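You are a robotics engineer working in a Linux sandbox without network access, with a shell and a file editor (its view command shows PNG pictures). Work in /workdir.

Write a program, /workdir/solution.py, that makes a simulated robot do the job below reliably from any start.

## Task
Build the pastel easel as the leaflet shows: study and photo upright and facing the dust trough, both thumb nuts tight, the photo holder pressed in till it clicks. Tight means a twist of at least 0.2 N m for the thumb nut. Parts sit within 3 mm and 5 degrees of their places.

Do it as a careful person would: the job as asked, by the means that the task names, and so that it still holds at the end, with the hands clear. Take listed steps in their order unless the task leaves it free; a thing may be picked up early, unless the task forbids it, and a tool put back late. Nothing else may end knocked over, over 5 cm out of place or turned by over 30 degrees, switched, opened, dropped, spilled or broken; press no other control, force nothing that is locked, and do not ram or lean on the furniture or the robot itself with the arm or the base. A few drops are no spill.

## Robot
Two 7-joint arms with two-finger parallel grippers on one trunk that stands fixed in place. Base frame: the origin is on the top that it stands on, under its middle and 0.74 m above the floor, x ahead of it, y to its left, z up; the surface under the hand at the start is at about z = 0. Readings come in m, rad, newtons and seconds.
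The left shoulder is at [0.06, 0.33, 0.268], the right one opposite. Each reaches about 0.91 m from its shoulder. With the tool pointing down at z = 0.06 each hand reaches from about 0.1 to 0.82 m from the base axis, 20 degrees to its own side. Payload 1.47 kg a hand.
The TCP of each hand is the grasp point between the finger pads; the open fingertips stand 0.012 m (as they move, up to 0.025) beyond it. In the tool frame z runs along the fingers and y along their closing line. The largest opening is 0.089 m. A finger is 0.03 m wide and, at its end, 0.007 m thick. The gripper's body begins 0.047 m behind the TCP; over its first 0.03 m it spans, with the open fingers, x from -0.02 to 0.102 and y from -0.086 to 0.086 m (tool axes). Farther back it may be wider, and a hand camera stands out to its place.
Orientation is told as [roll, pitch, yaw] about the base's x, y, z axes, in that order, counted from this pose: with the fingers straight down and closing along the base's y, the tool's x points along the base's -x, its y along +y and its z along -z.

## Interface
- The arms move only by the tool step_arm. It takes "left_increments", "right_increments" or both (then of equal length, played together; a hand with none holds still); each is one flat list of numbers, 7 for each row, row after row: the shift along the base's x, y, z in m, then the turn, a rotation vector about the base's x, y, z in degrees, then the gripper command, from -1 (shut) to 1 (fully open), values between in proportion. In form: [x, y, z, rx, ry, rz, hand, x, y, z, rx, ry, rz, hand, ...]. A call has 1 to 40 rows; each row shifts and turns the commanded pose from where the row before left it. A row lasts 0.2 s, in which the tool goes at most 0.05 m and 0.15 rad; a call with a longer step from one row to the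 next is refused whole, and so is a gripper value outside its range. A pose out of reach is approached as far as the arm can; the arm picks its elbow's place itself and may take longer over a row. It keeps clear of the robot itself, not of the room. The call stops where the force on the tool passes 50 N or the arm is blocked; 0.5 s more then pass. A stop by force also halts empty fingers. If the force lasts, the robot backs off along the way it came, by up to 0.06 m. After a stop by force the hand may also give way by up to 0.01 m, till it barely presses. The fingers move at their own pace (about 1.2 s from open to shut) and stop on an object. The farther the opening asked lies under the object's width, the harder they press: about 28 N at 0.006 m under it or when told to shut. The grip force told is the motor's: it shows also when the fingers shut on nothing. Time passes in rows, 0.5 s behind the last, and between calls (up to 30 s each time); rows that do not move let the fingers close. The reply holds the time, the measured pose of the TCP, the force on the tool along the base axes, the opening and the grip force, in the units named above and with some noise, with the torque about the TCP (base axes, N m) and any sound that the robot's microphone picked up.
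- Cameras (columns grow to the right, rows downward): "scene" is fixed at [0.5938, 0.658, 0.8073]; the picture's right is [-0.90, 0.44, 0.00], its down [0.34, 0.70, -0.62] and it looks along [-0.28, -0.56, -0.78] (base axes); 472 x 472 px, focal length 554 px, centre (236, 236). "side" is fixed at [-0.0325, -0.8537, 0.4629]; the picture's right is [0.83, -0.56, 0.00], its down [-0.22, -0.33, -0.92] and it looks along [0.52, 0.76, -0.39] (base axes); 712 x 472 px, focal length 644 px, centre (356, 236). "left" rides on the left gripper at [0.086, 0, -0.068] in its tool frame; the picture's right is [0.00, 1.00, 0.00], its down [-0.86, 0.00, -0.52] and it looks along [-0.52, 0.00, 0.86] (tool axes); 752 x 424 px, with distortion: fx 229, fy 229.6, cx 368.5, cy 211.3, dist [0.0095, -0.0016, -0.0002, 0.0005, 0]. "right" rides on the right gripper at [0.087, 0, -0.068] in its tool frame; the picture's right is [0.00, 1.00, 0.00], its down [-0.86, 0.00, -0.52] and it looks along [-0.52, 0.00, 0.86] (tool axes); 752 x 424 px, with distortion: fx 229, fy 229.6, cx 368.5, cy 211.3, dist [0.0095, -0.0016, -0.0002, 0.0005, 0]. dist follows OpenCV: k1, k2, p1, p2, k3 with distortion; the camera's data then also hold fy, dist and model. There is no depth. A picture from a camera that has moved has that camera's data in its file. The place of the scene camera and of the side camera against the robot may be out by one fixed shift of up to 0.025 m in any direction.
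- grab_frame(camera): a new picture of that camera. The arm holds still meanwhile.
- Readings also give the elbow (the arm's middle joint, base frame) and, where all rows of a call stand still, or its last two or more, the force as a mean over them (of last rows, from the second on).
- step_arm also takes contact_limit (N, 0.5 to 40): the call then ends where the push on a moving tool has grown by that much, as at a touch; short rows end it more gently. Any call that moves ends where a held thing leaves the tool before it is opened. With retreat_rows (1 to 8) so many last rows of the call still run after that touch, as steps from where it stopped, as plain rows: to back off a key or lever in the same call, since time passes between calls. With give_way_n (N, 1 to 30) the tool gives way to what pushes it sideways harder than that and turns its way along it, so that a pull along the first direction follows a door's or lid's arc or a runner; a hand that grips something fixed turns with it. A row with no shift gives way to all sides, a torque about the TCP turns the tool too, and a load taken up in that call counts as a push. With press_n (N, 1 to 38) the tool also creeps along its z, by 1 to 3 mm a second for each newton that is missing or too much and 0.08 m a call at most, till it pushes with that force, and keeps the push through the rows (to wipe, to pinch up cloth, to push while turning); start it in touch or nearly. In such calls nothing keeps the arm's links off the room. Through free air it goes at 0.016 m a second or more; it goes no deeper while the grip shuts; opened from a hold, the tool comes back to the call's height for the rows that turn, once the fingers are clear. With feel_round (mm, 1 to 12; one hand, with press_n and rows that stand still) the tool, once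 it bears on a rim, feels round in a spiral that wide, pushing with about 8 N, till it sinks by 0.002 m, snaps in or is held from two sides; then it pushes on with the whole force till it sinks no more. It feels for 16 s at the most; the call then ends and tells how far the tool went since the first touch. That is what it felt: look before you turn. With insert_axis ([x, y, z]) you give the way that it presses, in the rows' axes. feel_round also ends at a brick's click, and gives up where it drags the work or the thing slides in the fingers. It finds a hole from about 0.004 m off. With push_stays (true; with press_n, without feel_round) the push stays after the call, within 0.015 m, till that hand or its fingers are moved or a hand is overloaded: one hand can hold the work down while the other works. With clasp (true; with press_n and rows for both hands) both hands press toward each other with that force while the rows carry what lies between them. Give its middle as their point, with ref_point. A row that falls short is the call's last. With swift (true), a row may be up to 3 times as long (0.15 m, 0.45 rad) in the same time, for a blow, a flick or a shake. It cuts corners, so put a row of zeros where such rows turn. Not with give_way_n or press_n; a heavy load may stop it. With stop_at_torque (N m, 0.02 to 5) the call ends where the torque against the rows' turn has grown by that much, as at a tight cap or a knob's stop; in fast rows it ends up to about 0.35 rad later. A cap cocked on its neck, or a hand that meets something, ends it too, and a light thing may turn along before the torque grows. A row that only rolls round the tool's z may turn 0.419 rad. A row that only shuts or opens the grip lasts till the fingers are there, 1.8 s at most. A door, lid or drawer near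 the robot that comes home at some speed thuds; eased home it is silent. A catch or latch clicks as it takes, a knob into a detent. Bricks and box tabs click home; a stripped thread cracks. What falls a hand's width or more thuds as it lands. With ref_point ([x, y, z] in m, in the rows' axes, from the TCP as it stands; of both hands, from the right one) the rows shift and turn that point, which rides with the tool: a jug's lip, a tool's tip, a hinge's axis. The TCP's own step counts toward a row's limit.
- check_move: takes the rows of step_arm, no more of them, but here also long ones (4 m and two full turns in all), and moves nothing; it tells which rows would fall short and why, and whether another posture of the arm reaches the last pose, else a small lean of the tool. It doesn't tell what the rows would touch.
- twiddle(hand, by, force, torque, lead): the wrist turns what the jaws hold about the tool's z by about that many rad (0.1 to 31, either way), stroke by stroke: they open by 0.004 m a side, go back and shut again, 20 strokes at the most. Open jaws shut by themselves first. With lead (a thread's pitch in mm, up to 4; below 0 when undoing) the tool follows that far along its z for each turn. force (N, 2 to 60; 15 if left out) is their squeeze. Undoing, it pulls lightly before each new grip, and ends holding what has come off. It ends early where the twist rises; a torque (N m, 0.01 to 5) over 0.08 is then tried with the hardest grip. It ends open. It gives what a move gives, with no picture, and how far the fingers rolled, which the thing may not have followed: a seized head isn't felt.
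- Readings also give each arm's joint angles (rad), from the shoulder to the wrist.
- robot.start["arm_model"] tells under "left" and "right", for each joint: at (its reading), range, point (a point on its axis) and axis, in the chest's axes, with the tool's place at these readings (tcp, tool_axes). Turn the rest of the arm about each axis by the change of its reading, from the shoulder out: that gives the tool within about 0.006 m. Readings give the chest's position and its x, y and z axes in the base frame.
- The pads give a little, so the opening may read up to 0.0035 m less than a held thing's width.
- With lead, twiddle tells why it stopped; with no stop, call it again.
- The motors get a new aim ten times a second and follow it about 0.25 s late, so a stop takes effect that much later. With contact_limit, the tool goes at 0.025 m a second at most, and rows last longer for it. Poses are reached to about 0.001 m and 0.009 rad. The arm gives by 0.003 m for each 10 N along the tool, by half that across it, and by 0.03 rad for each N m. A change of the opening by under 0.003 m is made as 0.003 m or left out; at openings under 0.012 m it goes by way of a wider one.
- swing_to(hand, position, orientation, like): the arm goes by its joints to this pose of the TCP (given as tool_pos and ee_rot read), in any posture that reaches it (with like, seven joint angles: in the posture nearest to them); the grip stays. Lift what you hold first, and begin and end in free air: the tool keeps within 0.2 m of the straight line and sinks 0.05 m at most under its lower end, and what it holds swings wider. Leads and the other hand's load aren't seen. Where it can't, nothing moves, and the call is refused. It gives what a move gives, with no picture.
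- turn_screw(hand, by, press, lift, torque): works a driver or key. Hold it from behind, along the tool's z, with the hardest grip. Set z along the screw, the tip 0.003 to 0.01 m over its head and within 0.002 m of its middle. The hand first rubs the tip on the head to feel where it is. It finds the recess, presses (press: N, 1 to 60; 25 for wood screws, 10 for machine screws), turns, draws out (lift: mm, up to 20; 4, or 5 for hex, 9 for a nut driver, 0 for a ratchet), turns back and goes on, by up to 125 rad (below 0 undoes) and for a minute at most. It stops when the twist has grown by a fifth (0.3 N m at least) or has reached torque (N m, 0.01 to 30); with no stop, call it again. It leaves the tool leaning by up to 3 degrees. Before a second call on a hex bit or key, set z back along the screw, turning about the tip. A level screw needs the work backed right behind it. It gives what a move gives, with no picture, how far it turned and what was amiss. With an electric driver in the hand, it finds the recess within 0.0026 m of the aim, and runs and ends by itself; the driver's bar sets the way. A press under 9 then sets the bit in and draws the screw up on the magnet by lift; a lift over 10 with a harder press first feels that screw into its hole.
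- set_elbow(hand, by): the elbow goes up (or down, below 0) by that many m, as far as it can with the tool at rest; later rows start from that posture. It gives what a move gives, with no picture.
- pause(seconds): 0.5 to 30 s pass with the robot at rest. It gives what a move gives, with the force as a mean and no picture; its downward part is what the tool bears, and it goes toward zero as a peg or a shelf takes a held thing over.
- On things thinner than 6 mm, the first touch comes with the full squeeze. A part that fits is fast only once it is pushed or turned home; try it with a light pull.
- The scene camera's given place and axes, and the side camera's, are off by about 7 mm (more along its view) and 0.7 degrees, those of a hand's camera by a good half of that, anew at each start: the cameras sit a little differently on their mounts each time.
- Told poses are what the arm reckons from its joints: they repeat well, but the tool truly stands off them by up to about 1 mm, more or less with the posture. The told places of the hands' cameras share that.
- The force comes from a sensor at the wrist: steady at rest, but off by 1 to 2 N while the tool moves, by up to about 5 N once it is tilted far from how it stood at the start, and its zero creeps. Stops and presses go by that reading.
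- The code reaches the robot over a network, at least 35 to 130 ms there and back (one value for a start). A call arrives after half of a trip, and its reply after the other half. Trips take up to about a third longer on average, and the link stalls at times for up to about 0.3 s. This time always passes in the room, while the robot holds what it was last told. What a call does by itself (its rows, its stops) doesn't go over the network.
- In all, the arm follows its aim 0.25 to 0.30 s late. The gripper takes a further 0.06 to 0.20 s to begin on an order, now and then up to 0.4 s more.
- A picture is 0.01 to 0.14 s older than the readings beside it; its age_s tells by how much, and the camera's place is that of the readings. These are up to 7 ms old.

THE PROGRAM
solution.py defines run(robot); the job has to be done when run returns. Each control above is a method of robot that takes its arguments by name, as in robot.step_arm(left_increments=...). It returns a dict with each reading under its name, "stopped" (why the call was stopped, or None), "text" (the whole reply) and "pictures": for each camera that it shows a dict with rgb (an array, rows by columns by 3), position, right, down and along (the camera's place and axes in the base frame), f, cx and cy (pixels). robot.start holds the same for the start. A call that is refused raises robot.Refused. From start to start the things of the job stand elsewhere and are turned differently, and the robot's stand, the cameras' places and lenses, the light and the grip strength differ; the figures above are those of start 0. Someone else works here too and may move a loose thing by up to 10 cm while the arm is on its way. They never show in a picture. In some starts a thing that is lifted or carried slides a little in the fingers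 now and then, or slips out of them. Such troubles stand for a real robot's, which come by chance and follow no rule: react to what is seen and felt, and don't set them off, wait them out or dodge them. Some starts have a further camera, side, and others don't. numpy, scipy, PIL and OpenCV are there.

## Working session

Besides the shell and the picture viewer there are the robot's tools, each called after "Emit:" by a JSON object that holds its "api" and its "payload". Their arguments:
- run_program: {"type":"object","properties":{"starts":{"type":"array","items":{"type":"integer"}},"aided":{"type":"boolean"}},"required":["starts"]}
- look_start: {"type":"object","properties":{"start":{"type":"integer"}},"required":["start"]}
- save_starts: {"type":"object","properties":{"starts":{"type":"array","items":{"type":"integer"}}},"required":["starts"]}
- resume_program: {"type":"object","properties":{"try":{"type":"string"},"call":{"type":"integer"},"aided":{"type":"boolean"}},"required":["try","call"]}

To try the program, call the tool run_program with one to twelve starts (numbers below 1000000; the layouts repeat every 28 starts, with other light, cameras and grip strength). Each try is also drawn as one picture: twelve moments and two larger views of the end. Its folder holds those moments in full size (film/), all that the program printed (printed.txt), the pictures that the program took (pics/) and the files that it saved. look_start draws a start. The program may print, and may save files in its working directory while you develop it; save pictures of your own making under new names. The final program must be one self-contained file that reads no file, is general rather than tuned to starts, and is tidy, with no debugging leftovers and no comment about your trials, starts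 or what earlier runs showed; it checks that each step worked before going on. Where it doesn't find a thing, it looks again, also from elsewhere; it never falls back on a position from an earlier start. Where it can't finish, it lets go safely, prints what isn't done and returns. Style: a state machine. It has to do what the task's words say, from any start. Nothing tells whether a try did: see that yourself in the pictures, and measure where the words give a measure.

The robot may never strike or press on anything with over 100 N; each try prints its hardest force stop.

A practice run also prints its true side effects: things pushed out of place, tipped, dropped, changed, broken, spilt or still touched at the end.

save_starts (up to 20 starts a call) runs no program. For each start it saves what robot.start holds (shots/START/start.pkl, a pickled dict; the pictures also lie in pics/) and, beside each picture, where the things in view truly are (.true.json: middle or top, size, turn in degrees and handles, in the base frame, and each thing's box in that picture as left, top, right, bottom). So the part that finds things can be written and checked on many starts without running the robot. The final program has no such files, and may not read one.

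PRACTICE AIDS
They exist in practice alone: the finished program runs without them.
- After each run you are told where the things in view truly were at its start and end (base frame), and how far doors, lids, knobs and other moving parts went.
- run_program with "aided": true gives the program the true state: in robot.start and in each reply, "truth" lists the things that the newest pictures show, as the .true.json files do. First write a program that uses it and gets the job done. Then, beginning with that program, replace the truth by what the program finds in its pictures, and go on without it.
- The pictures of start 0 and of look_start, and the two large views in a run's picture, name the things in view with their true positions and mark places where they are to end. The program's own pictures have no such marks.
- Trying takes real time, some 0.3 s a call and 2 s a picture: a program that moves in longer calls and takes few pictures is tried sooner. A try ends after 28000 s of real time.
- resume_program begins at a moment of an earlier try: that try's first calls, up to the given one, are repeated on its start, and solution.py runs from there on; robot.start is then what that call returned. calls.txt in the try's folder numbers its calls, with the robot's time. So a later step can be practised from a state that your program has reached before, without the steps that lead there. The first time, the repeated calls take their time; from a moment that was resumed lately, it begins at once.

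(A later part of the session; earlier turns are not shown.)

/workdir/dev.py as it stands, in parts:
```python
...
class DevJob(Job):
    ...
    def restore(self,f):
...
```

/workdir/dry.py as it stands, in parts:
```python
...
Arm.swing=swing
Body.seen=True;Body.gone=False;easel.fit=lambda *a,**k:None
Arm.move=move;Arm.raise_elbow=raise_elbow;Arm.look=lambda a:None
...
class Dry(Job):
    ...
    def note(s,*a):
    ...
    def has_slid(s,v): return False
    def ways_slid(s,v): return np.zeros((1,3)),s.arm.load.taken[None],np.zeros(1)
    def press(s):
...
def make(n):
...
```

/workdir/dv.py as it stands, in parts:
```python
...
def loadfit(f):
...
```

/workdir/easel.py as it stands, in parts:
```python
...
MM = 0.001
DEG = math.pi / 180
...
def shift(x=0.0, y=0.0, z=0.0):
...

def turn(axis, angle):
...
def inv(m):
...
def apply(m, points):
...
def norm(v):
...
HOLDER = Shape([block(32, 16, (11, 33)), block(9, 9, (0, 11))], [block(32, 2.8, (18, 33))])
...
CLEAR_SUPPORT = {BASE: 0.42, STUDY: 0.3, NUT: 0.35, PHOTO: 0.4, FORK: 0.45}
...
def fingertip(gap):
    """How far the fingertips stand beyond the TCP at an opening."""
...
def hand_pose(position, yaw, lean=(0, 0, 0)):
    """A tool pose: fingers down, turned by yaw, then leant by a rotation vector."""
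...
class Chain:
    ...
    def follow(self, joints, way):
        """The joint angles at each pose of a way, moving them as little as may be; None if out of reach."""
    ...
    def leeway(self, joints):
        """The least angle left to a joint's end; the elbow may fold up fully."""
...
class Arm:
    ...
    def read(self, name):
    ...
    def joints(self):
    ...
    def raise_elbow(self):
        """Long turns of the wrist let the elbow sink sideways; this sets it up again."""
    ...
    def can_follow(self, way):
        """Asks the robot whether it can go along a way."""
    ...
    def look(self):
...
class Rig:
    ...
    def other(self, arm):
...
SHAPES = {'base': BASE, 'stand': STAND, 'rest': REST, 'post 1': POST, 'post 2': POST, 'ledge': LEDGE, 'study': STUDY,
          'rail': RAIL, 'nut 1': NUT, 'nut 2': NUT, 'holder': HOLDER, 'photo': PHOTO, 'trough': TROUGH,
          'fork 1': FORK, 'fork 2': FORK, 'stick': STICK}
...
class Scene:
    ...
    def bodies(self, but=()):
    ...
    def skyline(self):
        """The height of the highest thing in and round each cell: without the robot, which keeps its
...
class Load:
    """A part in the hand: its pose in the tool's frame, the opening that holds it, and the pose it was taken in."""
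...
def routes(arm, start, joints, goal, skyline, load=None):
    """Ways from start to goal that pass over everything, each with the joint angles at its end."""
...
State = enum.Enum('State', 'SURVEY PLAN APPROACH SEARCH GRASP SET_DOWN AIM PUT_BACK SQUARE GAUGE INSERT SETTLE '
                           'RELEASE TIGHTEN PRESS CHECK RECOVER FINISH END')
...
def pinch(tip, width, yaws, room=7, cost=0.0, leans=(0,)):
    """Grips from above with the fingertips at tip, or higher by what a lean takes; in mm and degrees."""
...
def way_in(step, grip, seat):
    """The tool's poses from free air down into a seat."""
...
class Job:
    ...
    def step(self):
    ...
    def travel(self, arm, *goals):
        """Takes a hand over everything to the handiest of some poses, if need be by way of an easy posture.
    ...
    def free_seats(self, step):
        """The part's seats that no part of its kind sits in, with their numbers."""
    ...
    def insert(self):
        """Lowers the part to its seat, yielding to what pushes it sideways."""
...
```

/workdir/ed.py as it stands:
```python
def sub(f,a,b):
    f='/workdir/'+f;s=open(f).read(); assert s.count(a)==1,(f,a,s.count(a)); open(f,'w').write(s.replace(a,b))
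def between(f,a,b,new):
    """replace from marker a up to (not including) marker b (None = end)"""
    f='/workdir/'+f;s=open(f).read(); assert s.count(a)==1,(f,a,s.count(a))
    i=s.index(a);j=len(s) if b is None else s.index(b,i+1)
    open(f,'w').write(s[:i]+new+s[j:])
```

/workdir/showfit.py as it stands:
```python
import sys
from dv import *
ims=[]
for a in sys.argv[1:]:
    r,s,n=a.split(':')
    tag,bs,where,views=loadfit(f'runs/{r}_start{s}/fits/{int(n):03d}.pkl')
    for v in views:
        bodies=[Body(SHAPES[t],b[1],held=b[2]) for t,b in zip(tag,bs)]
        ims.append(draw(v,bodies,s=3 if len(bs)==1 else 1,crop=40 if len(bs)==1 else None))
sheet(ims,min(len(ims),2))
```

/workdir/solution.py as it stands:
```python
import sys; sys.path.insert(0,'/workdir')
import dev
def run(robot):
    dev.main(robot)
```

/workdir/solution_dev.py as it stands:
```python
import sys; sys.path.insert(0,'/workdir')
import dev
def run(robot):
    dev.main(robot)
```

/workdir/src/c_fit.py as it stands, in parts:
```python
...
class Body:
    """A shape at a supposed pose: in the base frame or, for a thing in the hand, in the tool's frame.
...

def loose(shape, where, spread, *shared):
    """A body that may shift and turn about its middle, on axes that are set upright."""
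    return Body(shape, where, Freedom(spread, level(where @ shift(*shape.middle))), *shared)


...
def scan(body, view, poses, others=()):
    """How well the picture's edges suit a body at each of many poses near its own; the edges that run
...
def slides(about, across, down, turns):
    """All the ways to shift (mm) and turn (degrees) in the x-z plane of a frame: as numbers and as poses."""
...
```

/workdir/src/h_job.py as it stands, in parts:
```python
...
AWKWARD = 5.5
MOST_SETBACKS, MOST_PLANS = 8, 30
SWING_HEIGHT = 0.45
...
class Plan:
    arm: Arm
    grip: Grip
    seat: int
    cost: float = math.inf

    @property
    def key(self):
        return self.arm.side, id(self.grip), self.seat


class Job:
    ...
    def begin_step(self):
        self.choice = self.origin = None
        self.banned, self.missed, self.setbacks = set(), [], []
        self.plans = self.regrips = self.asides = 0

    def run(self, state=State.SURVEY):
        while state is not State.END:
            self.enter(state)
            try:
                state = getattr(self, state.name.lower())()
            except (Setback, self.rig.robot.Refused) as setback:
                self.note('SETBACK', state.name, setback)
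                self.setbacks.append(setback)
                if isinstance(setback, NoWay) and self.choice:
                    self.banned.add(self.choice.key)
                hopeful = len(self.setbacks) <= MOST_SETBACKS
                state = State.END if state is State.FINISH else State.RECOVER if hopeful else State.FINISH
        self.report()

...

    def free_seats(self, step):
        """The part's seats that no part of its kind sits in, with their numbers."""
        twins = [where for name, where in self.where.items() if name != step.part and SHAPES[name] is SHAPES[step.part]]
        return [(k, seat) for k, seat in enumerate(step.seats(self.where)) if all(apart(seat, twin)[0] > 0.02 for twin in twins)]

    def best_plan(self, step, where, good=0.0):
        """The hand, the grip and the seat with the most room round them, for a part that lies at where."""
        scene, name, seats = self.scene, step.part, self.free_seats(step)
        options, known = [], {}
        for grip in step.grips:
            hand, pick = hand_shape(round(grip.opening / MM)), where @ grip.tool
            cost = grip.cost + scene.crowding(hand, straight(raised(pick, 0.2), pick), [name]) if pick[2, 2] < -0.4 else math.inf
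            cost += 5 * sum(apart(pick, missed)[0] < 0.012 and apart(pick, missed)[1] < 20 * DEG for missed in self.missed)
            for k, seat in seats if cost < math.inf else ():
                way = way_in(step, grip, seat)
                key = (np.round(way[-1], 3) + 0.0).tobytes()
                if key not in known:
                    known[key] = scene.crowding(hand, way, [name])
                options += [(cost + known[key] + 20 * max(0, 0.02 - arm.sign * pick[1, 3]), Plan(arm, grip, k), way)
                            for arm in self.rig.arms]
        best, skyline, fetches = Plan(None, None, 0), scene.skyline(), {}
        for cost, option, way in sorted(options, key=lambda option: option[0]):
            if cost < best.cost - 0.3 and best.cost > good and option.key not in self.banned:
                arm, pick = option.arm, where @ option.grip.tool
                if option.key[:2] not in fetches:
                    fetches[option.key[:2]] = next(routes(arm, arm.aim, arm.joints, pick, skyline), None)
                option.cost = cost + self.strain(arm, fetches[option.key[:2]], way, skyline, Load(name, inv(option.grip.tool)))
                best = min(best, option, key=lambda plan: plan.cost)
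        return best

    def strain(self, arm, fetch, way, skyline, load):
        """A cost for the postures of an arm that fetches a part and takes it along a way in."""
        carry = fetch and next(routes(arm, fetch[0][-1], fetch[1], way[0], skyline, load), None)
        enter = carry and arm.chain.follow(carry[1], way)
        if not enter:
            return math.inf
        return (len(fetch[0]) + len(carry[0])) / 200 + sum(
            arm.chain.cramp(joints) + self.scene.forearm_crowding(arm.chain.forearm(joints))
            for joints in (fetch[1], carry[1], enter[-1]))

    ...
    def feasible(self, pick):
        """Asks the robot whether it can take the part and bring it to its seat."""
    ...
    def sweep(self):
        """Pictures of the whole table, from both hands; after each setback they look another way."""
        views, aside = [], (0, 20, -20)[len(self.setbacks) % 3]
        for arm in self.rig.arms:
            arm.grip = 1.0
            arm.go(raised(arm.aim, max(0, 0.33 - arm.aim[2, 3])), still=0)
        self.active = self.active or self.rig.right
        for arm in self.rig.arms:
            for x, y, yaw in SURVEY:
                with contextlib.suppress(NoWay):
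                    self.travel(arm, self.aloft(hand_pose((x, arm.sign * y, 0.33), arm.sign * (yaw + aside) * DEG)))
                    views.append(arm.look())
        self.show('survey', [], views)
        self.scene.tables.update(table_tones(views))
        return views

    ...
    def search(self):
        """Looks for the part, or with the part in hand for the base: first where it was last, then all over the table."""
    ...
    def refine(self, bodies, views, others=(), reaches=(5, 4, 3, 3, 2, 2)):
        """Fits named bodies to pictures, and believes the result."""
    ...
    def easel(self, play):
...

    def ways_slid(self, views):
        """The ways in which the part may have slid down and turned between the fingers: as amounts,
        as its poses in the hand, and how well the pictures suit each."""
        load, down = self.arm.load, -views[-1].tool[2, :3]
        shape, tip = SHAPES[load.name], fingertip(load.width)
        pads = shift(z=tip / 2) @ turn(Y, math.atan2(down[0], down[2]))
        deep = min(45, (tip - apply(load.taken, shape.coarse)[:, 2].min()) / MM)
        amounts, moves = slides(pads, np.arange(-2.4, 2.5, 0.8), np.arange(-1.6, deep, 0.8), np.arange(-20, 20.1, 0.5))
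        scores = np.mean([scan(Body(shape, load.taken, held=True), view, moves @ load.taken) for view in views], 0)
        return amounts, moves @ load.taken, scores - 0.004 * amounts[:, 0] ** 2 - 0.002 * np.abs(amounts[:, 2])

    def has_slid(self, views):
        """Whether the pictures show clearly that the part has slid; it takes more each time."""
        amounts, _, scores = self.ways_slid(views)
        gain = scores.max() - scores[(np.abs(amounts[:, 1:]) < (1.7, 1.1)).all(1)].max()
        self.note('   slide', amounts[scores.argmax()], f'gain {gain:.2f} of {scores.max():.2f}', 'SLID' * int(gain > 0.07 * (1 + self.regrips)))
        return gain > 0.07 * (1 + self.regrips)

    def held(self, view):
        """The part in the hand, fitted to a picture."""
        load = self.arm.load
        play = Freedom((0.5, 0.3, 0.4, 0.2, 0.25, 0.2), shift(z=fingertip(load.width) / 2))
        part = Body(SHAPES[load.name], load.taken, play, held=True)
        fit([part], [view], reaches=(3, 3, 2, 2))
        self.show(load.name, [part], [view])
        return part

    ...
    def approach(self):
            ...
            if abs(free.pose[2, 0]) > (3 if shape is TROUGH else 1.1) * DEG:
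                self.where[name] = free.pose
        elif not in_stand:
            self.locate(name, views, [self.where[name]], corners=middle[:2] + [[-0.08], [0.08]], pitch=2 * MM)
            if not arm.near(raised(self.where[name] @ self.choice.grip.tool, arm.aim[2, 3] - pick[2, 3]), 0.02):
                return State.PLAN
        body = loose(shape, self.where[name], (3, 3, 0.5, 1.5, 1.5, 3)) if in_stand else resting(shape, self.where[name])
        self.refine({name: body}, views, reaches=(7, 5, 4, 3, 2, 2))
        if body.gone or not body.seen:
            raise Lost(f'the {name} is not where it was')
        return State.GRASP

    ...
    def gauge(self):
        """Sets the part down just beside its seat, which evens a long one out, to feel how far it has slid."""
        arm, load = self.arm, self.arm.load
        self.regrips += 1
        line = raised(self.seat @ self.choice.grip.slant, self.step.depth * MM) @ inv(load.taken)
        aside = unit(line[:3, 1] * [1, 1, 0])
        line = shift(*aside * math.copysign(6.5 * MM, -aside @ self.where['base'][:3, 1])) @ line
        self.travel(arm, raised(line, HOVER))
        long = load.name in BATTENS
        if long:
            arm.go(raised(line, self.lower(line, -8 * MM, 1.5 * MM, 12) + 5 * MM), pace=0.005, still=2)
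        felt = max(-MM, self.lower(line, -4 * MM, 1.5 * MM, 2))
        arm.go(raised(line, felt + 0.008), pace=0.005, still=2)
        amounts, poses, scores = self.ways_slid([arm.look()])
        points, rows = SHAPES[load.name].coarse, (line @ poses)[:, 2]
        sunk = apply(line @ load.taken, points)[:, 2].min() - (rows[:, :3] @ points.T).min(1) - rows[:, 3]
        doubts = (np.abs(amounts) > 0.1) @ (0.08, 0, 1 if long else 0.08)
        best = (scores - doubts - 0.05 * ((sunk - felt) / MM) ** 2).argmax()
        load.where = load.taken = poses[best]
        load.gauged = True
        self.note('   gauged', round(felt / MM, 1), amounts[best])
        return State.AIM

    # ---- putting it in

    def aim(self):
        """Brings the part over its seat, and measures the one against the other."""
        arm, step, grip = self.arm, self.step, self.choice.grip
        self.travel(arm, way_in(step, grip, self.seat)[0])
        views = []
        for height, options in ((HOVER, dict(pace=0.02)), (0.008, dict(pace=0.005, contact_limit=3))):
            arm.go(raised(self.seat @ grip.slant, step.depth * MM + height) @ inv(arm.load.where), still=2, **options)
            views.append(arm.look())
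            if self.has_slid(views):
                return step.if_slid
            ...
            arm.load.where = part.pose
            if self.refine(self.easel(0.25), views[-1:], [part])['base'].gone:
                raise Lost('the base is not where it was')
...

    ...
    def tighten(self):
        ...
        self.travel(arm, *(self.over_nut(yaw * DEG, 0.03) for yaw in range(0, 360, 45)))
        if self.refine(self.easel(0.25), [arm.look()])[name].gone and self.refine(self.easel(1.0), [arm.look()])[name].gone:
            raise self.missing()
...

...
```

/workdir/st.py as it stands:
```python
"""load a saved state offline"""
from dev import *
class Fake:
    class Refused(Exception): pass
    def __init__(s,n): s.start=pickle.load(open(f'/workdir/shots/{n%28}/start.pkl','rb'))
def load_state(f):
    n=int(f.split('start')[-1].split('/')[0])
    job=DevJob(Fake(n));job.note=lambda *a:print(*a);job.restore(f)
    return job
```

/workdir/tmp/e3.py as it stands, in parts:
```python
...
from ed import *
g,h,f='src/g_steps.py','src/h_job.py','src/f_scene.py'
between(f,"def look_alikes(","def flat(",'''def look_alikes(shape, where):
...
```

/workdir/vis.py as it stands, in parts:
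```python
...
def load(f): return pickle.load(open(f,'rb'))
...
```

```bash
cd /workdir && awk '/^\[9[2-9][0-9]\]/,/^\[1060\]/' runs/029_start77/log.txt | grep -E "plan|shut|slide|holder  sup|touch" | cut -c1-165 | head -20; python showfit.py 029:77:65 029:77:68; python - <<'E'
from PIL import Image
print(Image.open('/workdir/tmp/a.png').size)
E
```

```text
[965] plan holder 0.91 left 1 0
       holder  sup 0.75 n 159 [0.76 0.73] off [-0.2 -1.5 -0.   0.  -0.  -0.6] err [ 0.   0.7 -0. ] yaw 0.5 tilt 90.0/90
       holder  sup 0.75 n 159 [0.74 0.76] off [-0.  -0.  -0.   0.  -0.  -0.1] err [-0.   0.8 -0. ] yaw 0.4 tilt 90.0/90
[984] shut 0.0319 [ 0.9 -0.2  0. ] 28.4
[996]    touch [-0.2  0.1 -0.1] [ 0.1  0.1 -0. ] [ 0.9 -0.3  1.4] [0.07 0.12 0.02] 0.0319
[1000] plan holder 1.59 left 2 1
       holder  sup 0.81 n 160 [0.77 0.85] off [ 0.5  0.6 -0.  -0.   0.   0.3] err [-0.5  0.5 -0. ] yaw 0.5 tilt 90.0/90
       holder  sup 0.81 n 160 [0.85 0.77] off [ 0.  0. -0. -0.  0.  0.] err [-0.6  0.5 -0. ] yaw 0.5 tilt 90.0/90
[1017] shut 0.0319 [0.7 0.  0. ] 27.7
[1028]    slide [0.8 5.6 0. ] gain 0.01 of 0.40 
      *holder  sup 0.69 n  45  off [-0.6 -0.  -0.2 -0.  -0.   0. ] err [-0.6  0.9 -0.9] yaw -0.2 tilt 0.2/0
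[1058]    slide [2.4 2.4 3. ] gain 0.01 of 0.36 
      *holder  sup 0.20 n  45  off [-0.3  0.  -0.1  0.   0.1 -0. ] err [-4.4  0.4  3.1] yaw -0.3 tilt 0.2/0
(828, 370)
```

View /workdir/tmp/a.png

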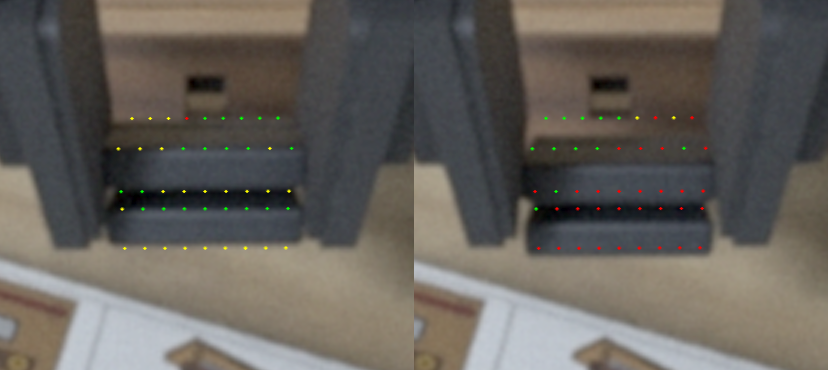

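```bash
cd /workdir
ls runs/029_start89/states | grep PLAN | sed -n '6,9p'; cat > x_park.py <<'E'
import sys,glob
sys.path.insert(0,'/workdir')
from dev import *
def run(robot):
    job=DevJob(robot);job.restore(sorted(glob.glob('/workdir/runs/029_start89/states/*PLAN.pkl'))[6])
    L,R=job.rig.arms;job.note=lambda *a:None;job.active=None
    out=open('park.txt','w')
    seat=[s for k,s in job.free_seats(job.step)][0];print(job.step.part,seat[:3,3],file=out)
    def scanall(tag):
        print(tag,R.joints.round(2),file=out)
        for lean in (0,-15,15):
            row=[]
            for yaw in range(0,360,45):
                g=pinch((0,0,3.5),26,[yaw],5,leans=[lean])[0];way=way_in(job.step,g,seat)
                rs=list(itertools.islice(routes(L,L.aim,L.joints,way[0],job.scene.skyline()),2))
                if not rs: row.append('   -    ');continue
                ok=any(L.can_follow(r+way) for r,_ in rs)
                w=apply(way[-1],np.array([0,0,-0.27]))-R.chain.shoulder;c=apply(way[-1],np.array([0.09,0,-0.08]))-R.chain.shoulder
                row.append(f"{'OK' if ok else 'xx'}{norm(w[:2])*100:3.0f}{norm(c[:2])*100:3.0f}")
            print(f'{lean:4d}',' | '.join(row),file=out,flush=True)
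    scanall('now')
    for p in ((0.34,-0.81,0.38),(0.1,-0.8,0.38),(0.5,-0.68,0.42),(0.62,-0.45,0.45)):
        try:
            job.active=None;job.travel(R,*(hand_pose(p,-yaw*DEG) for yaw in (200,290)));R.raise_elbow();scanall(str(p))
        except Setback as e: print(p,e,file=out)
E
cp x_park.py solution.py
```

```text
0196_PLAN.pkl
0235_PLAN.pkl
0267_PLAN.pkl
0304_PLAN.pkl
```

```bash
cd /workdir && sed -i "s#sorted(glob.glob('/workdir/runs/029_start89/states/\*PLAN.pkl'))\[6\]#'/workdir/runs/029_start89/states/0304_PLAN.pkl'#" x_park.py && cp x_park.py solution.py && grep -n "call 304" runs/029_start89/log.txt
```

```text
284:[652] == PLAN nut 2 call 304
286:[652] == APPROACH nut 2 call 304
```

Emit:
{"api": "resume_program", "payload": {"try": "029_start89", "call": 304}}

```text
start 89: the program ran to its end; ended at 680 s after 189 calls; force stops 0; side effects: none; picture: runs/030_start89/film.png
truly, at the start (base frame, m): easel base middle [0.225, -0.102, 0.015], turned 68.0 degrees; grooved post middle [0.377, 0.31, 0.104], turned -100.0 degrees; hand rest fork middle [0.313, 0.321, 0.046], turned -100.0 degrees; grooved post middle [0.367, 0.251, 0.104], turned 80.0 degrees; hand rest fork middle [0.305, 0.272, 0.046], turned -100.0 degrees; mounted sunset study middle [0.434, 0.225, 0.066], turned -100.0 degrees; ledge rail middle [0.431, -0.356, 0.026], turned -26.0 degrees; top rail middle [0.405, -0.407, 0.019], turned -26.0 degrees; small photo card middle [0.376, 0.176, 0.044], turned -100.0 degrees; dust trough middle [0.379, -0.461, 0.023], turned -26.0 degrees; red hand rest stick middle [0.354, -0.512, 0.018], turned -26.0 degrees; thumb nut middle [0.291, 0.219, 0.033], turned -100.0 degrees; thumb nut middle [0.282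, 0.169, 0.033], turned -100.0 degrees; photo holder middle [0.516, 0.106, 0.008], turned -121.0 degrees; grey batten rest middle [0.393, -0.432, 0.009], turned -116.0 degrees; grey parts stand middle [0.36, 0.237, 0.017], turned -100.0 degrees
truly, at the end (base frame, m): easel base middle [0.225, -0.102, 0.015], turned 67.0 degrees; grooved post middle [0.232, 0.006, 0.108], turned -113.0 degrees; hand rest fork middle [0.313, 0.321, 0.046], turned -100.0 degrees; grooved post middle [0.155, -0.184, 0.108], turned 68.0 degrees; hand rest fork middle [0.305, 0.272, 0.046], turned -100.0 degrees; mounted sunset study middle [0.193, -0.089, 0.118], turned 68.0 degrees; ledge rail middle [0.193, -0.088, 0.044], turned 68.0 degrees; top rail middle [0.194, -0.09, 0.187], turned 69.0 degrees; small photo card middle [0.375, 0.176, 0.044], turned -100.0 degrees; dust trough middle [0.379, -0.461, 0.023], turned -26.0 degrees; red hand rest stick middle [0.354, -0.512, 0.018], turned -26.0 degrees; thumb nut middle [0.232, 0.006, 0.201], turned 52.0 degrees; thumb nut middle [0.282, 0.169, 0.033], turned -100.0 degrees; photo holder middle [0.516, 0.106, 0.008], turned -121.0 degrees
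truly, parts that move: light switch rocker turns from -7 (shut) to 7 (open) degrees: 7 at the start, 7 to 7 on the way, 7 at the end
```

```bash
cd /workdir && cp solution_dev.py solution.py; cat runs/030_start89/park.txt
```

```text
nut 2 [ 0.156 -0.184  0.201]
now [-0.23 -0.01 -0.8   1.67 -0.01  1.48 -0.68]
   0 xx 17 26 | xx 17 24 | xx 17 18 | xx 17 11 | xx 17  9 | xx 17 15 | xx 17 21 | xx 17 25
 -15 OK 25 29 | xx 23 26 | xx 18 19 | xx 12 10 | xx 10  7 | xx 15 15 | OK 20 23 | OK 24 28
  15 xx 10 23 | xx 15 21 | OK 20 17 | xx 24 13 | xx 25 12 | xx 23 15 | xx 18 20 | xx 12 23
(0.34, -0.81, 0.38) [-0.47  0.41 -0.81  1.19  0.29  1.66 -0.87]
   0 xx 17 26 | xx 17 24 | xx 17 18 | xx 17 11 | xx 17  9 | xx 17 15 | xx 17 21 | xx 17 25
 -15 OK 25 29 | xx 23 26 | xx 18 19 | xx 12 10 | xx 10  7 | xx 15 15 | xx 20 23 | OK 24 28
  15 xx 10 23 | xx 15 21 | xx 20 17 | xx 24 13 | xx 25 12 | xx 23 15 | xx 18 20 | xx 12 23
(0.1, -0.8, 0.38) [-0.54 -0.02 -0.93  1.62 -0.02  1.53 -1.13]
   0 xx 17 26 | xx 17 24 | xx 17 18 | xx 17 11 | xx 17  9 | xx 17 15 | xx 17 21 | xx 17 25
 -15 OK 25 29 | xx 23 26 | xx 18 19 | xx 12 10 | xx 10  7 | xx 15 15 | xx 20 23 | OK 24 28
  15 xx 10 23 | xx 15 21 | xx 20 17 | xx 24 13 | xx 25 12 | xx 23 15 | xx 18 20 | xx 12 23
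(0.5, -0.68, 0.42) [-0.48  0.44 -0.32  0.91  0.14  1.81 -0.39]
   0 xx 17 26 | xx 17 24 | xx 17 18 | xx 17 11 | xx 17  9 | xx 17 15 | xx 17 21 | xx 17 25
 -15 OK 25 29 | xx 23 26 | xx 18 19 | xx 12 10 | xx 10  7 | xx 15 15 | xx 20 23 | OK 24 28
  15 xx 10 23 | xx 15 21 | xx 20 17 | xx 24 13 | xx 25 12 | xx 23 15 | xx 18 20 | xx 12 23
(0.62, -0.45, 0.45) there is no way to the pose
```

```bash
cd /workdir && python - <<'E'
from ed import *
f='src/h_job.py'
sub(f,"MOST_SETBACKS, MOST_PLANS = 8, 30","MOST_SETBACKS, MOST_PLANS = 11, 40")
sub(f,'''    seat: int
    cost: float = math.inf
''','''    seat: int
    entry: tuple = None
    cost: float = math.inf
''')
sub(f,"self.banned, self.missed, self.setbacks = set(), [], []","self.banned, self.missed, self.setbacks = {}, [], []")
sub(f,"                    self.banned.add(self.choice.key)\n                hopeful","                    self.ban()\n                hopeful")
sub(f,"            self.banned.add(self.choice.key)\n            return State.PLAN","            self.ban()\n            return State.PLAN")
sub(f,'''    def free_seats(self, step):''','''    def ban(self):
        """Rules the plan out, and makes those dearer that bring the same hand to the seat in the same way."""
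        self.banned[self.choice.key] = self.choice.entry

    def free_seats(self, step):''')
sub(f,'''                options += [(cost + known[key] + 20 * max(0, 0.02 - arm.sign * pick[1, 3]), Plan(arm, grip, k), way)
                            for arm in self.rig.arms]
''','''                for arm in self.rig.arms:
                    option = Plan(arm, grip, k, (arm.side, key))
                    refusals = list(self.banned.values()).count(option.entry)
                    options.append((cost + known[key] + refusals + self.trespass(arm, pick, way[-1]), option, way))
''')
sub(f,'''    def strain(self, arm''','''    def trespass(self, arm, pick, place):
        """A cost for reaching across, and for bringing the wrist or the camera close to the other arm's shoulder."""
        offsets = apply(place, [[0, 0, -0.27], arm.eye[:3, 3]]) - self.rig.other(arm).chain.shoulder
        lacking = np.maximum(0, (0.24, 0.2) - np.linalg.norm(offsets[:, :2], axis=1))
        return 20 * max(0, 0.02 - arm.sign * pick[1, 3]) + lacking.sum() / 0.025

    def strain(self, arm''')
sub(f,'''            if self.refine(self.easel(0.25), views[-1:], [part])['base'].gone:''','''            if gone(*self.refine(self.easel(0.25), views[-1:], [part]).values()):''')
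sub(f,"if self.refine(self.easel(0.25), [arm.look()])[name].gone and self.refine(self.easel(1.0), [arm.look()])[name].gone:","if all(gone(self.refine(self.easel(play), [arm.look()])[name]) for play in (0.25, 1.0)):")
sub(f,"if body.gone or not body.seen:","if gone(body) or not body.seen:")
between('src/c_fit.py','''    @property
    def gone(self):''','''    @property
    def evidence''','')
sub('src/c_fit.py','''def loose(shape''','''def gone(*bodies):
    """Whether the last view of their last fit shows that some bodies are not there."""
    found, visible = sum(body.tally[-1] for body in bodies)
    return found < 0.7 * CLEAR_SUPPORT.get(bodies[0].shape, 0.5) * (visible - 8)


def loose(shape''')
sub('dry.py',"Body.seen=True;Body.gone=False;","Body.seen=True;easel.gone=lambda *b:False;")
E
python build.py; cat > t_easel.py <<'E'
# support of the whole easel in AIM views, from logs
import re,glob,numpy as np
rows=[]
for f in glob.glob('runs/02[1279]_start*/log.txt'):
    st=None;cur=None
    for l in open(f):
        m=re.match(r'\[\d+\] == (\w+) ([a-z]+)',l)
        if m: st=m.groups()
        m=re.match(r' +(\*?)([a-z]+)( \d)? +sup ([\d.]+) n +(\d+)',l)
        if m and st[0]=='AIM' and not m[1]:
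            if m[2]=='base': cur=[f[5:16],st[1],0,0];rows.append(cur)
            cur[2]+=float(m[4])*int(m[5]);cur[3]+=int(m[5])
r=sorted(rows,key=lambda r:r[2]/max(r[3]-8,1));print(len(r))
for x in r[:8]: print(x[:2],round(x[2]/max(x[3]-8,1),2),x[3])
E
python t_easel.py
cat > t_hold.py <<'E'
from dv import *
from dev import *
import glob,re
for d in sorted(glob.glob('runs/02[1279]_start*')):
    st=None;out=[];gauged=False;log=open(d+'/log.txt').read().split('\n')
    for i,l in enumerate(log):
        m=re.match(r'\[\d+\] == (\w+) ([a-z]+)',l)
        if m:
            st=m.groups()
            if st[0]=='GRASP': gauged=False
            if st[0]=='GAUGE': gauged=True
        m=re.match(r'\[\d+\]   fit (\d+)',l)
        if m and st==('AIM','holder') and '*holder' in log[i+1] and not gauged:
            f=f'{d}/fits/{int(m[1]):03d}.pkl'
            if not os.path.exists(f): continue
            tag,bs,where,views=loadfit(f);taken=bs[0][0];v=views[0]
            t=[t for t in pickle.load(open(f,'rb'))[-1] or [] if t['name']=='photo holder']
            down=-v.tool[2,:3];pads=shift(z=fingertip(.032)/2)@turn(Y,math.atan2(down[0],down[2]))
            true=((np.array(t[0]['centre'])-apply(v.tool@taken,HOLDER.middle))@(v.tool@pads)[:3,:3]/MM) if t else np.zeros(3)
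            s=np.sign(pads[2,0])*(abs(down[0])>.5)
            am,mv=slides(pads,np.arange(min(0,8*s)-2.4,max(0,8*s)+2.5,.8),np.arange(-1.6,16,.8),np.arange(-20,20.1,.5))
            sc=scan(Body(HOLDER,taken,held=True),v,mv@taken)
            stray=am[:,0]-np.clip(am[:,0],min(0,8*s),max(0,8*s))
            sc=sc-.004*stray**2-.002*np.abs(am[:,2])-.002*np.abs(am[:,0])
            gain=sc.max()-sc[(np.abs(am)<(2.5,1.7,1.1)).all(1)].max()
            out.append(f"s{s:.0f} sup {re.search(r'sup (\S+)',log[i+1])[1]} true {true[0]:.1f},{true[2]:.1f} gain {gain:.2f} {am[sc.argmax()].round(1).tolist()}")
    if out: print(d[5:],' | '.join(out[:1]+out[1:][-1:]))
E
timeout 550 python t_hold.py | cut -c1-170
```

```text
1292
['029_start87', 'stick'] 0.55 201
['022_start6/', 'stick'] 0.57 278
['027_start57', 'stick'] 0.58 200
['022_start6/', 'stick'] 0.6 200
['029_start87', 'fork'] 0.6 202
['027_start31', 'stick'] 0.6 215
['029_start77', 'fork'] 0.61 316
['027_start57', 'stick'] 0.61 233
021_start16 s-1 sup 0.73 true -0.8,-0.2 gain 0.02 [-6.4, 0.0, 0.0] | s-1 sup 0.75 true -0.2,0.6 gain 0.02 [-4.0, 0.0, -2.0]
021_start17 s-1 sup 0.69 true -0.1,0.4 gain 0.00 [-1.6, 0.0, -2.0] | s-1 sup 0.70 true 0.4,1.0 gain 0.00 [-1.6, 0.0, -2.0]
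021_start18 s1 sup 0.61 true 0.2,-0.5 gain 0.03 [1.6, 8.0, 1.0] | s1 sup 0.57 true 0.2,-0.6 gain 0.02 [1.6, 8.0, 1.0]
021_start21 s1 sup 0.70 true 0.1,-1.2 gain 0.01 [1.6, 6.4, 0.0] | s1 sup 0.62 true -0.0,1.3 gain 0.01 [1.6, 6.4, 0.0]
021_start22 s-1 sup 0.62 true 0.0,0.9 gain 0.02 [0.0, 1.6, -6.5] | s-1 sup 0.62 true -0.6,0.4 gain 0.02 [0.0, 1.6, -6.5]
021_start25 s-1 sup 0.74 true -0.3,2.5 gain 0.02 [-4.0, 2.4, -2.0] | s-1 sup 0.81 true -0.5,1.9 gain 0.02 [-4.8, 2.4, -1.5]
021_start27 s-1 sup 0.86 true 0.2,0.6 gain 0.00 [-4.0, 0.0, -0.5] | s-1 sup 0.86 true 0.3,-0.1 gain 0.01 [-4.0, 0.0, -0.5]
022_start0 s1 sup 0.71 true -0.5,0.6 gain 0.01 [2.4, 8.8, 1.5] | s1 sup 0.72 true -0.0,0.6 gain 0.01 [1.6, 6.4, 0.5]
022_start1 s1 sup 0.61 true -0.1,-0.9 gain 0.01 [2.4, 8.8, 0.0] | s1 sup 0.55 true -0.2,-0.4 gain 0.01 [2.4, 8.8, 0.0]
022_start10 s1 sup 0.49 true 1.2,-0.0 gain 0.01 [1.6, 6.4, 0.0] | s1 sup 0.48 true 0.2,-0.2 gain 0.01 [2.4, 8.8, 0.0]
022_start11 s-1 sup 0.77 true -0.8,0.0 gain 0.01 [0.0, 0.0, -3.5] | s-1 sup 0.74 true -0.7,-1.0 gain 0.01 [0.0, 0.0, -3.5]
022_start3 s1 sup 0.55 true -0.1,-0.1 gain 0.02 [1.6, 8.0, -0.5] | s1 sup 0.51 true -0.2,-0.4 gain 0.03 [3.2, 13.6, 13.5]
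022_start4 s1 sup 0.49 true -0.3,0.2 gain 0.02 [1.6, 8.0, 0.5] | s1 sup 0.63 true -0.2,-0.5 gain 0.04 [2.4, 10.4, 1.0]
022_start5 s-1 sup 0.76 true 0.7,-0.1 gain 0.02 [-1.6, 0.0, -2.5] | s-1 sup 0.76 true -0.0,0.8 gain 0.01 [0.0, 0.8, -4.5]
022_start6 s-1 sup 0.93 true 0.2,0.1 gain 0.01 [-1.6, 0.0, -2.0] | s-1 sup 0.94 true 0.4,0.4 gain 0.01 [-1.6, 0.0, -2.0]
022_start7 s1 sup 0.65 true 1.3,4.7 gain 0.05 [1.6, 7.2, 1.0] | s1 sup 0.66 true 1.9,4.4 gain 0.03 [0.8, 4.8, 0.5]
022_start8 s1 sup 0.72 true -0.8,0.2 gain 0.02 [3.2, 13.6, 16.0] | s1 sup 0.76 true -0.0,0.2 gain 0.01 [0.8, 5.6, 0.0]
022_start9 s-1 sup 0.63 true -0.6,-0.4 gain 0.01 [-2.4, 0.0, -3.5] | s-1 sup 0.64 true -0.9,-0.6 gain 0.02 [-2.4, 0.0, -3.5]
027_start30 s-1 sup 0.76 true 0.1,0.3 gain 0.02 [0.0, 0.8, -6.0] | s-1 sup 0.67 true 0.4,0.3 gain 0.02 [0.0, 0.8, -6.0]
027_start31 s1 sup 0.61 true 0.2,-0.8 gain 0.01 [2.4, 8.8, -1.0] | s1 sup 0.56 true -0.1,-0.5 gain 0.03 [4.0, 15.2, 13.0]
027_start33 s-1 sup 0.64 true -0.2,0.4 gain 0.03 [-1.6, 0.8, -6.0] | s-1 sup 0.59 true -0.3,-0.2 gain 0.03 [-1.6, 0.8, -6.0]
027_start35 s1 sup 0.70 true 0.1,-0.6 gain 0.03 [0.8, 5.6, 2.5] | s1 sup 0.66 true -0.4,0.1 gain 0.03 [0.0, 3.2, 2.0]
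027_start36 s-1 sup 0.84 true 0.9,-0.5 gain 0.00 [-3.2, 0.0, 0.0] | s-1 sup 0.85 true 0.7,0.0 gain 0.00 [-3.2, 0.0, 0.0]
027_start38 s1 sup 0.72 true 0.8,-0.7 gain 0.02 [1.6, 7.2, 0.0] | s1 sup 0.74 true 0.7,-0.3 gain 0.01 [0.8, 4.8, -0.5]
027_start46 s-1 sup 0.77 true -0.3,-0.3 gain 0.02 [-4.0, 0.0, -1.5] | s-1 sup 0.70 true -0.2,-0.3 gain 0.00 [-2.4, 0.0, -0.5]
027_start48 s-1 sup 0.83 true 0.3,-0.0 gain 0.01 [-1.6, 0.0, -3.0] | s-1 sup 0.83 true 0.2,0.7 gain 0.01 [0.0, 0.8, -6.0]
027_start51 s-1 sup 0.68 true 0.9,0.1 gain 0.01 [-3.2, 0.0, -2.5] | s-1 sup 0.67 true 1.0,0.2 gain 0.01 [-3.2, 0.0, -2.5]
027_start54 s-1 sup 0.71 true 0.5,0.6 gain 0.00 [-1.6, 0.0, -1.5] | s-1 sup 0.69 true 0.6,1.1 gain 0.00 [-2.4, 0.0, -1.5]
027_start57 s1 sup 0.55 true -0.2,0.0 gain 0.01 [2.4, 8.0, 0.0] | s1 sup 0.55 true -0.3,0.1 gain 0.02 [2.4, 8.0, 0.0]
029_start70 s-1 sup 0.41 true -0.4,-0.5 gain 0.01 [-0.8, -1.6, -2.0] | s-1 sup 0.44 true -1.1,-0.5 gain 0.05 [-1.6, -1.6, -4.0]
029_start71 s1 sup 0.67 true -0.5,-0.7 gain 0.02 [2.4, 8.0, 1.0] | s1 sup 0.69 true -0.7,-0.4 gain 0.02 [2.4, 8.0, 1.0]
029_start72 s-1 sup 0.80 true -0.0,0.3 gain 0.02 [-4.8, 0.0, 0.0] | s-1 sup 0.79 true 0.4,0.6 gain 0.02 [-4.8, 0.0, 0.5]
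029_start73 s-1 sup 0.62 true -0.6,0.4 gain 0.01 [-2.4, 0.0, -2.5] | s-1 sup 0.63 true -0.1,0.3 gain 0.01 [-2.4, 0.0, -2.5]
029_start75 s-1 sup 0.74 true 0.1,0.5 gain 0.01 [-4.0, 0.8, 0.0] | s-1 sup 0.74 true -0.0,0.9 gain 0.01 [-4.0, 0.8, 0.0]
029_start77 s1 sup 0.69 true 0.2,-0.5 gain 0.02 [2.4, 11.2, 13.0] | s1 sup 0.74 true -0.3,-0.1 gain 0.01 [0.0, 3.2, 1.0]
029_start78 s-1 sup 0.69 true -0.3,0.1 gain 0.01 [-0.8, 0.8, -4.5] | s-1 sup 0.69 true -0.5,-0.1 gain 0.01 [-0.8, 0.8, -4.5]
029_start81 s-1 sup 0.60 true -1.6,-1.2 gain 0.01 [-2.4, -0.8, -3.0] | s-1 sup 0.61 true -1.4,-1.5 gain 0.01 [-2.4, -0.8, -2.5]
029_start83 s-1 sup 0.95 true -0.1,0.6 gain 0.00 [-3.2, 0.0, -0.5] | s-1 sup 0.96 true 0.2,0.9 gain 0.00 [-3.2, 0.0, -0.5]
029_start84 s1 sup 0.64 true 0.2,-0.5 gain 0.02 [0.8, 5.6, 0.5] | s1 sup 0.70 true 0.3,-0.5 gain 0.02 [0.8, 5.6, 0.5]
029_start87 s1 sup 0.54 true -0.5,-0.4 gain 0.02 [1.6, 7.2, -0.5] | s1 sup 0.54 true 0.4,-0.7 gain 0.03 [4.0, 15.2, 14.5]
```

```bash
cd /workdir && sed -i "s#glob.glob('runs/02\[1279\]_start\*')#glob.glob('runs/029_start77')#; s#' | '.join(out\[:1\]+out\[1:\]\[-1:\])#'\\\\n'.join(out)#" t_hold.py && python t_hold.py | cut -c1-170; grep -h "gauged" -B1 runs/02[79]_start*/log.txt | grep -A1 " 0.03[0-9]*$" | grep gauged | awk '{print $3}' | sort -n | tr '\n' ' '
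```

```text
029_start77 s1 sup 0.69 true 0.2,-0.5 gain 0.02 [2.4, 11.2, 13.0]
s1 sup 0.20 true 4.2,3.3 gain 0.05 [5.6, 11.2, 0.0]
s1 sup 0.39 true 5.8,3.5 gain 0.10 [5.6, 10.4, 4.0]
s1 sup 0.45 true 5.4,3.6 gain 0.11 [6.4, 12.8, 4.0]
s1 sup 0.42 true 5.2,3.7 gain 0.11 [6.4, 12.8, 4.0]
s1 sup 0.34 true 5.4,3.4 gain 0.10 [6.4, 12.8, 3.5]
s1 sup 0.25 true 5.6,3.5 gain 0.07 [7.2, 15.2, 14.5]
s1 sup 0.72 true -0.7,-0.2 gain 0.02 [0.8, 6.4, 0.5]
s1 sup 0.74 true -0.3,-0.1 gain 0.01 [0.0, 3.2, 1.0]
-1.0 -0.7 -0.2 -0.1 0.1 0.3 0.3 0.3 0.4 0.4 0.5 0.6 0.7 0.7 0.7 0.8 0.9 1.0 1.0 1.0 1.1 1.5 4.9 
```

```bash
cd /workdir && python - <<'E'
from ed import *
f='src/h_job.py'
between(f,'    def ways_slid(self','    def held(self','''    def ways_slid(self, views):
        """The ways in which the part may have slid down and turned between the fingers: as amounts, as its poses
        in the hand, and how well the pictures suit each. For a part that has been righted, down was once across."""
        load, down = self.arm.load, -views[-1].tool[2, :3]
        shape, tip = SHAPES[load.name], fingertip(load.width)
        pads = shift(z=tip / 2) @ turn(Y, math.atan2(down[0], down[2]))
        deep = min(45, (tip - apply(load.taken, shape.coarse)[:, 2].min()) / MM)
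        low, high = sorted((0, -8 * round((self.origin @ inv(load.taken) @ pads)[2, 0])))
        amounts, moves = slides(pads, np.arange(low - 2.4, high + 2.5, 0.8), np.arange(-1.6, deep, 0.8), np.arange(-20, 20.1, 0.5))
        scores = np.mean([scan(Body(shape, load.taken, held=True), view, moves @ load.taken) for view in views], 0)
        astray = amounts[:, 0] - np.clip(amounts[:, 0], low, high)
        return amounts, moves @ load.taken, scores - 0.004 * astray ** 2 - 0.002 * np.abs(amounts[:, 2])

    def has_slid(self, views):
        """Whether the pictures show clearly that the part has slid; it takes more each time."""
        amounts, _, scores = self.ways_slid(views)
        gain = scores.max() - scores[(np.abs(amounts) < (2.5, 1.7, 1.1)).all(1)].max()
        self.note('   slide', amounts[scores.argmax()], f'gain {gain:.2f} of {scores.max():.2f}', 'SLID' * int(gain > 0.07 * (1 + self.regrips)))
        return gain > 0.07 * (1 + self.regrips)

''')
sub(f,'''        self.note('   gauged', round(felt / MM, 1), amounts[best])
        return State.AIM
''','''        self.note('   gauged', round(felt / MM, 1), amounts[best])
        unfit = self.step.push_fit and np.abs(amounts[best, :2]).max() > 2.5
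        return State.PUT_BACK if unfit and self.regrips < 4 else State.AIM
''')
sub(f,'''to feel how far it has slid."""
        arm, load = self.arm, self.arm.load''','''to feel how far it has slid.
        A push fit would go in askew after a slide, so that part is taken anew."""
        arm, load = self.arm, self.arm.load''')
sub('dry.py',"def ways_slid(s,v): return np.zeros((1,3))","def ways_slid(s,v): return np.zeros((1,3))")
E
python build.py; cat > t_drift.py <<'E'
from dev import *
from st import Fake
import glob
from dv import loadfit
job=DevJob(Fake(21));job.note=lambda *a:print(*a)
f=sorted(glob.glob('runs/029_start77/states/*AIM.pkl'));f=[x for x in f if int(x.split('/')[-1][:4])in(427,)][0]
job.restore(f)
for n in (65,68,71,74):
    v=loadfit(f'runs/029_start77/fits/{n:03d}.pkl')[3];t=time.time();job.has_slid(v);print(n,time.time()-t)
E
python t_drift.py; ALL=1 timeout 400 python dry.py 5 20 27 25 2>&1 | cut -c1-330
```

```text
   slide [ 1.6  8.8 13.5] gain 0.02 of 0.41 
65 0.17947769165039062
   slide [4.8 8.8 0.5] gain 0.05 of 0.42 
68 0.10224103927612305
   slide [5.6 9.6 3.5] gain 0.10 of 0.40 SLID
71 0.09666085243225098
   slide [5.6 9.6 3.5] gain 0.11 of 0.40 SLID
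74 0.09874176979064941
5 post1:1.5l4 post2:1.2l4 ledge:1.6r0 study:2.0l0 rail:0.4r0 nut1:1.1l0 Tll0.37/0.38 nut2:2.1l4 Tlr0.17/0.52 holder:2.0l3 [holder BANNED] holder:4.3r3 [holder UNWIND] swing photo:0.4l1 trough:2.7r13 fork1:1.5l6 fork2:1.2l4 stick:0.3r0 DONE DONE rows 3047 7s
20 post1:0.2l0 post2:1.2l4 ledge:1.5r0 [ledge BANNED] ledge:2.5r1 study:0.4l0 rail:3.6r0 nut1:1.1l0 Tll0.57/0.35 nut2:2.8l6 Tlr0.20/0.50 [nut 2 UNWIND] swing holder:1.6l3 photo:1.6l0 trough:2.8r0 fork1:1.4l11 fork2:1.1l0 [fork 2 INSERT unreachable] [fork 2 INSERT unreachable] [fork 2 GAUGE unreachable] FAILED fork 2 rows 2970 8s
27 post1:0.3l0 post2:0.2l0 ledge:1.5r0 study:0.5l0 rail:0.8r1 nut1:1.8l12 Tll0.46/0.39 nut2:1.1l0 Tll0.40/0.27 holder:2.0l2 photo:0.3l1 trough:2.6r12 fork1:1.9l4 fork2:4.1l10 stick:0.4r1 DONE DONE rows 2717 7s
25 post1:0.3l0 post2:0.1l0 ledge:1.6r1 study:0.5l0 rail:0.2r0 nut1:1.7l0 Tll0.26/0.43 nut2:1.1l0 Tll0.37/0.54 [holder UNWIND] holder>:0.1l70 holder:1.5l3 photo:2.5l0 trough:2.5r1 [trough UNWIND] swing fork1:1.9l4 fork2:1.2l3 stick:0.4r0 DONE DONE rows 2832 14s
```

```bash
cd /workdir && cat > t_d20.py <<'E'
from dry import *
job=make(20)
def enter(st):
    if job.steps and job.step.part=='fork 2' and job.choice and len(job.setbacks)<2:
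        a=job.arm;print(st.name,a.joints.round(2),round(a.chain.leeway(a.joints),2),a.aim[:3,3].round(3),job.choice.seat,job.choice.cost)
job.enter=enter
job.run(State.PLAN);print(job.rig.left.chain.limits.round(2).tolist())
E
python t_d20.py
```

```text
APPROACH [ 1.02  0.1   0.14  1.66 -0.01  1.38 -2.83] 0.23 [ 0.263 -0.135  0.32 ] 2 1.1256608436548439
GRASP [ 0.73 -0.55 -0.41  2.85 -0.29  0.83 -2.57] 0.48 [0.32  0.234 0.119] 2 1.1256608436548439
AIM [ 0.74 -0.49 -0.43  2.88 -0.3   0.74 -2.58] 0.48 [0.32  0.234 0.099] 2 1.1256608436548439
INSERT [ 0.33  0.    1.05  2.46 -0.01  0.68  2.97] 0.08 [ 0.137 -0.067  0.097] 2 1.1256608436548439
RECOVER [ 0.33  0.03  1.05  2.46 -0.04  0.67  3.  ] 0.06 [ 0.137 -0.067  0.092] 2 1.1256608436548439
GAUGE [ 0.33 -0.15  1.05  2.42  0.18  0.81  2.83] 0.23 [ 0.137 -0.067  0.134] 2 1.1256608436548439
AIM [ 0.25  0.02  1.12  2.45 -0.02  0.68  2.97] 0.09 [ 0.144 -0.067  0.097] 2 1.1256608436548439
INSERT [ 0.15  0.01  1.23  2.46 -0.01  0.68  2.98] 0.08 [ 0.137 -0.067  0.097] 2 1.1256608436548439
[[-3.05, 3.05], [-2.02, 2.06], [-3.05, 3.05], [-0.05, 3.16], [-3.05, 3.05], [-1.66, 3.11], [-3.05, 3.05]]
```

```bash
cd /workdir && python - <<'E'
from ed import *
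f='src/h_job.py'
between(f,'    def feasible(self','    # ---- looking','''    def feasible(self, pick):
        """Asks the robot whether it can take the part and bring it to its seat, at first with some leeway to spare."""
        arm, grip = self.arm, self.choice.grip
        way, down = way_in(self.step, grip, self.seat), arm.chain.follow(arm.joints, [pick])
        for carry, joints in routes(arm, pick, down[0], way[0], self.scene.skyline(), Load(self.step.part, inv(grip.tool))) if down else ():
            enter = arm.chain.follow(joints, way)
            if enter and (self.setbacks or arm.chain.leeway(enter[-1]) > 0.15) and arm.can_follow([pick] + carry + way):
                return True
        return False

''')
E
python build.py; (timeout 560 python dry.py $(seq 0 2 27) > tmp/d0.txt 2>&1 &) ; timeout 560 python dry.py $(seq 1 2 27) > tmp/d1.txt 2>&1; sleep 20; cat tmp/d0.txt tmp/d1.txt | sed -E 's/T[lr]{2}[0-9.]+\/[0-9.]+ //g' | sort -n | cut -c1-200
```

```text
0 [holder UNWIND] swing holder>:0.2l0 holder:2.7l2 trough:2.6r12 DONE DONE rows 2787 13s
1 holder:2.8l2 trough:2.6r12 DONE DONE rows 2639 7s
2 nut1:3.0l5 nut2:2.0l11 holder:1.8l3 trough:2.6r12 DONE DONE rows 2676 8s
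3 holder:2.5l2 [trough UNWIND] swing trough:7.1r4 DONE DONE rows 2724 8s
4 ledge:3.9r0 [holder UNWIND] swing holder>:0.2l35 holder:1.0l1 trough:3.1r12 DONE DONE rows 2785 13s
5 nut2:2.1l4 holder:2.0l3 [holder BANNED] holder:4.3r3 [holder UNWIND] swing trough:2.7r13 DONE DONE rows 3047 8s
6 holder:1.6l2 trough:2.6r12 DONE DONE rows 2656 8s
7 [holder UNWIND] holder:7.7l2 trough:2.6r0 stick:2.4r0 DONE DONE rows 2827 14s
8 holder:3.8l1 [holder BANNED] [holder UNWIND] holder:4.3l2 [holder BANNED] holder:3.9l1 photo:4.3l0 [photo UNWIND] swing [trough UNWIND] trough:8.1r4 [stick UNWIND] stick:9.4r0 DONE DONE rows 2955 10
9 [holder UNWIND] holder>:0.3l70 holder:2.3l3 trough:3.0r1 DONE DONE rows 2757 12s
10 [holder UNWIND] swing holder>:0.1l0 holder:1.7l2 trough:2.6r12 DONE DONE rows 2811 14s
11 holder:1.6l2 trough:2.6r1 DONE DONE rows 2693 7s
12 holder:5.0r1 trough:2.8r1 DONE DONE rows 2871 7s
13 [holder UNWIND] holder:7.4l1 trough:4.8r0 DONE DONE rows 2722 15s
14 holder:2.4l3 trough:2.6r0 DONE DONE rows 2763 6s
15 holder:3.0l2 trough:2.7r12 DONE DONE rows 2816 7s
16 nut1:2.7l14 [holder UNWIND] swing holder>:3.0l46 holder:1.3l1 trough:2.6r1 DONE DONE rows 2855 15s
17 nut1:2.2l0 [holder UNWIND] swing holder>:0.3l105 holder:2.4r3 [holder BANNED] holder:4.5l3 trough:4.6r12 DONE DONE rows 3030 16s
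18 holder:1.6l1 trough:2.6r1 DONE DONE rows 2733 7s
19 holder:3.8l1 trough:3.1r0 DONE DONE rows 2716 6s
20 [ledge BANNED] ledge:2.5r1 rail:3.6r0 nut2:2.8l6 [nut 2 UNWIND] swing holder:1.6l3 trough:2.8r0 [fork 2 BANNED] DONE DONE rows 3013 9s
21 study:2.4l1 [holder UNWIND] holder>:0.9l1 holder:2.3l2 trough:2.6r12 DONE DONE rows 2913 11s
22 holder:3.5l3 [holder BANNED] holder:2.2l3 trough:3.5r12 DONE DONE rows 2737 7s
23 [holder UNWIND] swing holder>:0.1l0 holder:2.8r3 [holder BANNED] holder:2.9r3 [photo UNWIND] [photo UNWIND] [photo APPROACH the right arm cannot rise] [photo UNWIND] [photo UNWIND] [photo APPROACH 
24 [rail UNWIND] rail:6.3l1 [holder UNWIND] swing holder>:2.6l7 [holder UNWIND] swing holder:1.0l1 trough:3.1r1 DONE DONE rows 2812 14s
25 [holder UNWIND] holder>:0.1l70 holder:1.5l3 photo:2.5l0 trough:2.5r1 [trough UNWIND] swing DONE DONE rows 2832 14s
26 [holder UNWIND] swing holder>:1.8l106 holder:1.5l1 trough:4.8l12 fork2:2.5l7 DONE DONE rows 2638 10s
27 holder:2.0l2 trough:2.6r12 fork2:4.1l10 DONE DONE rows 2717 8s
```

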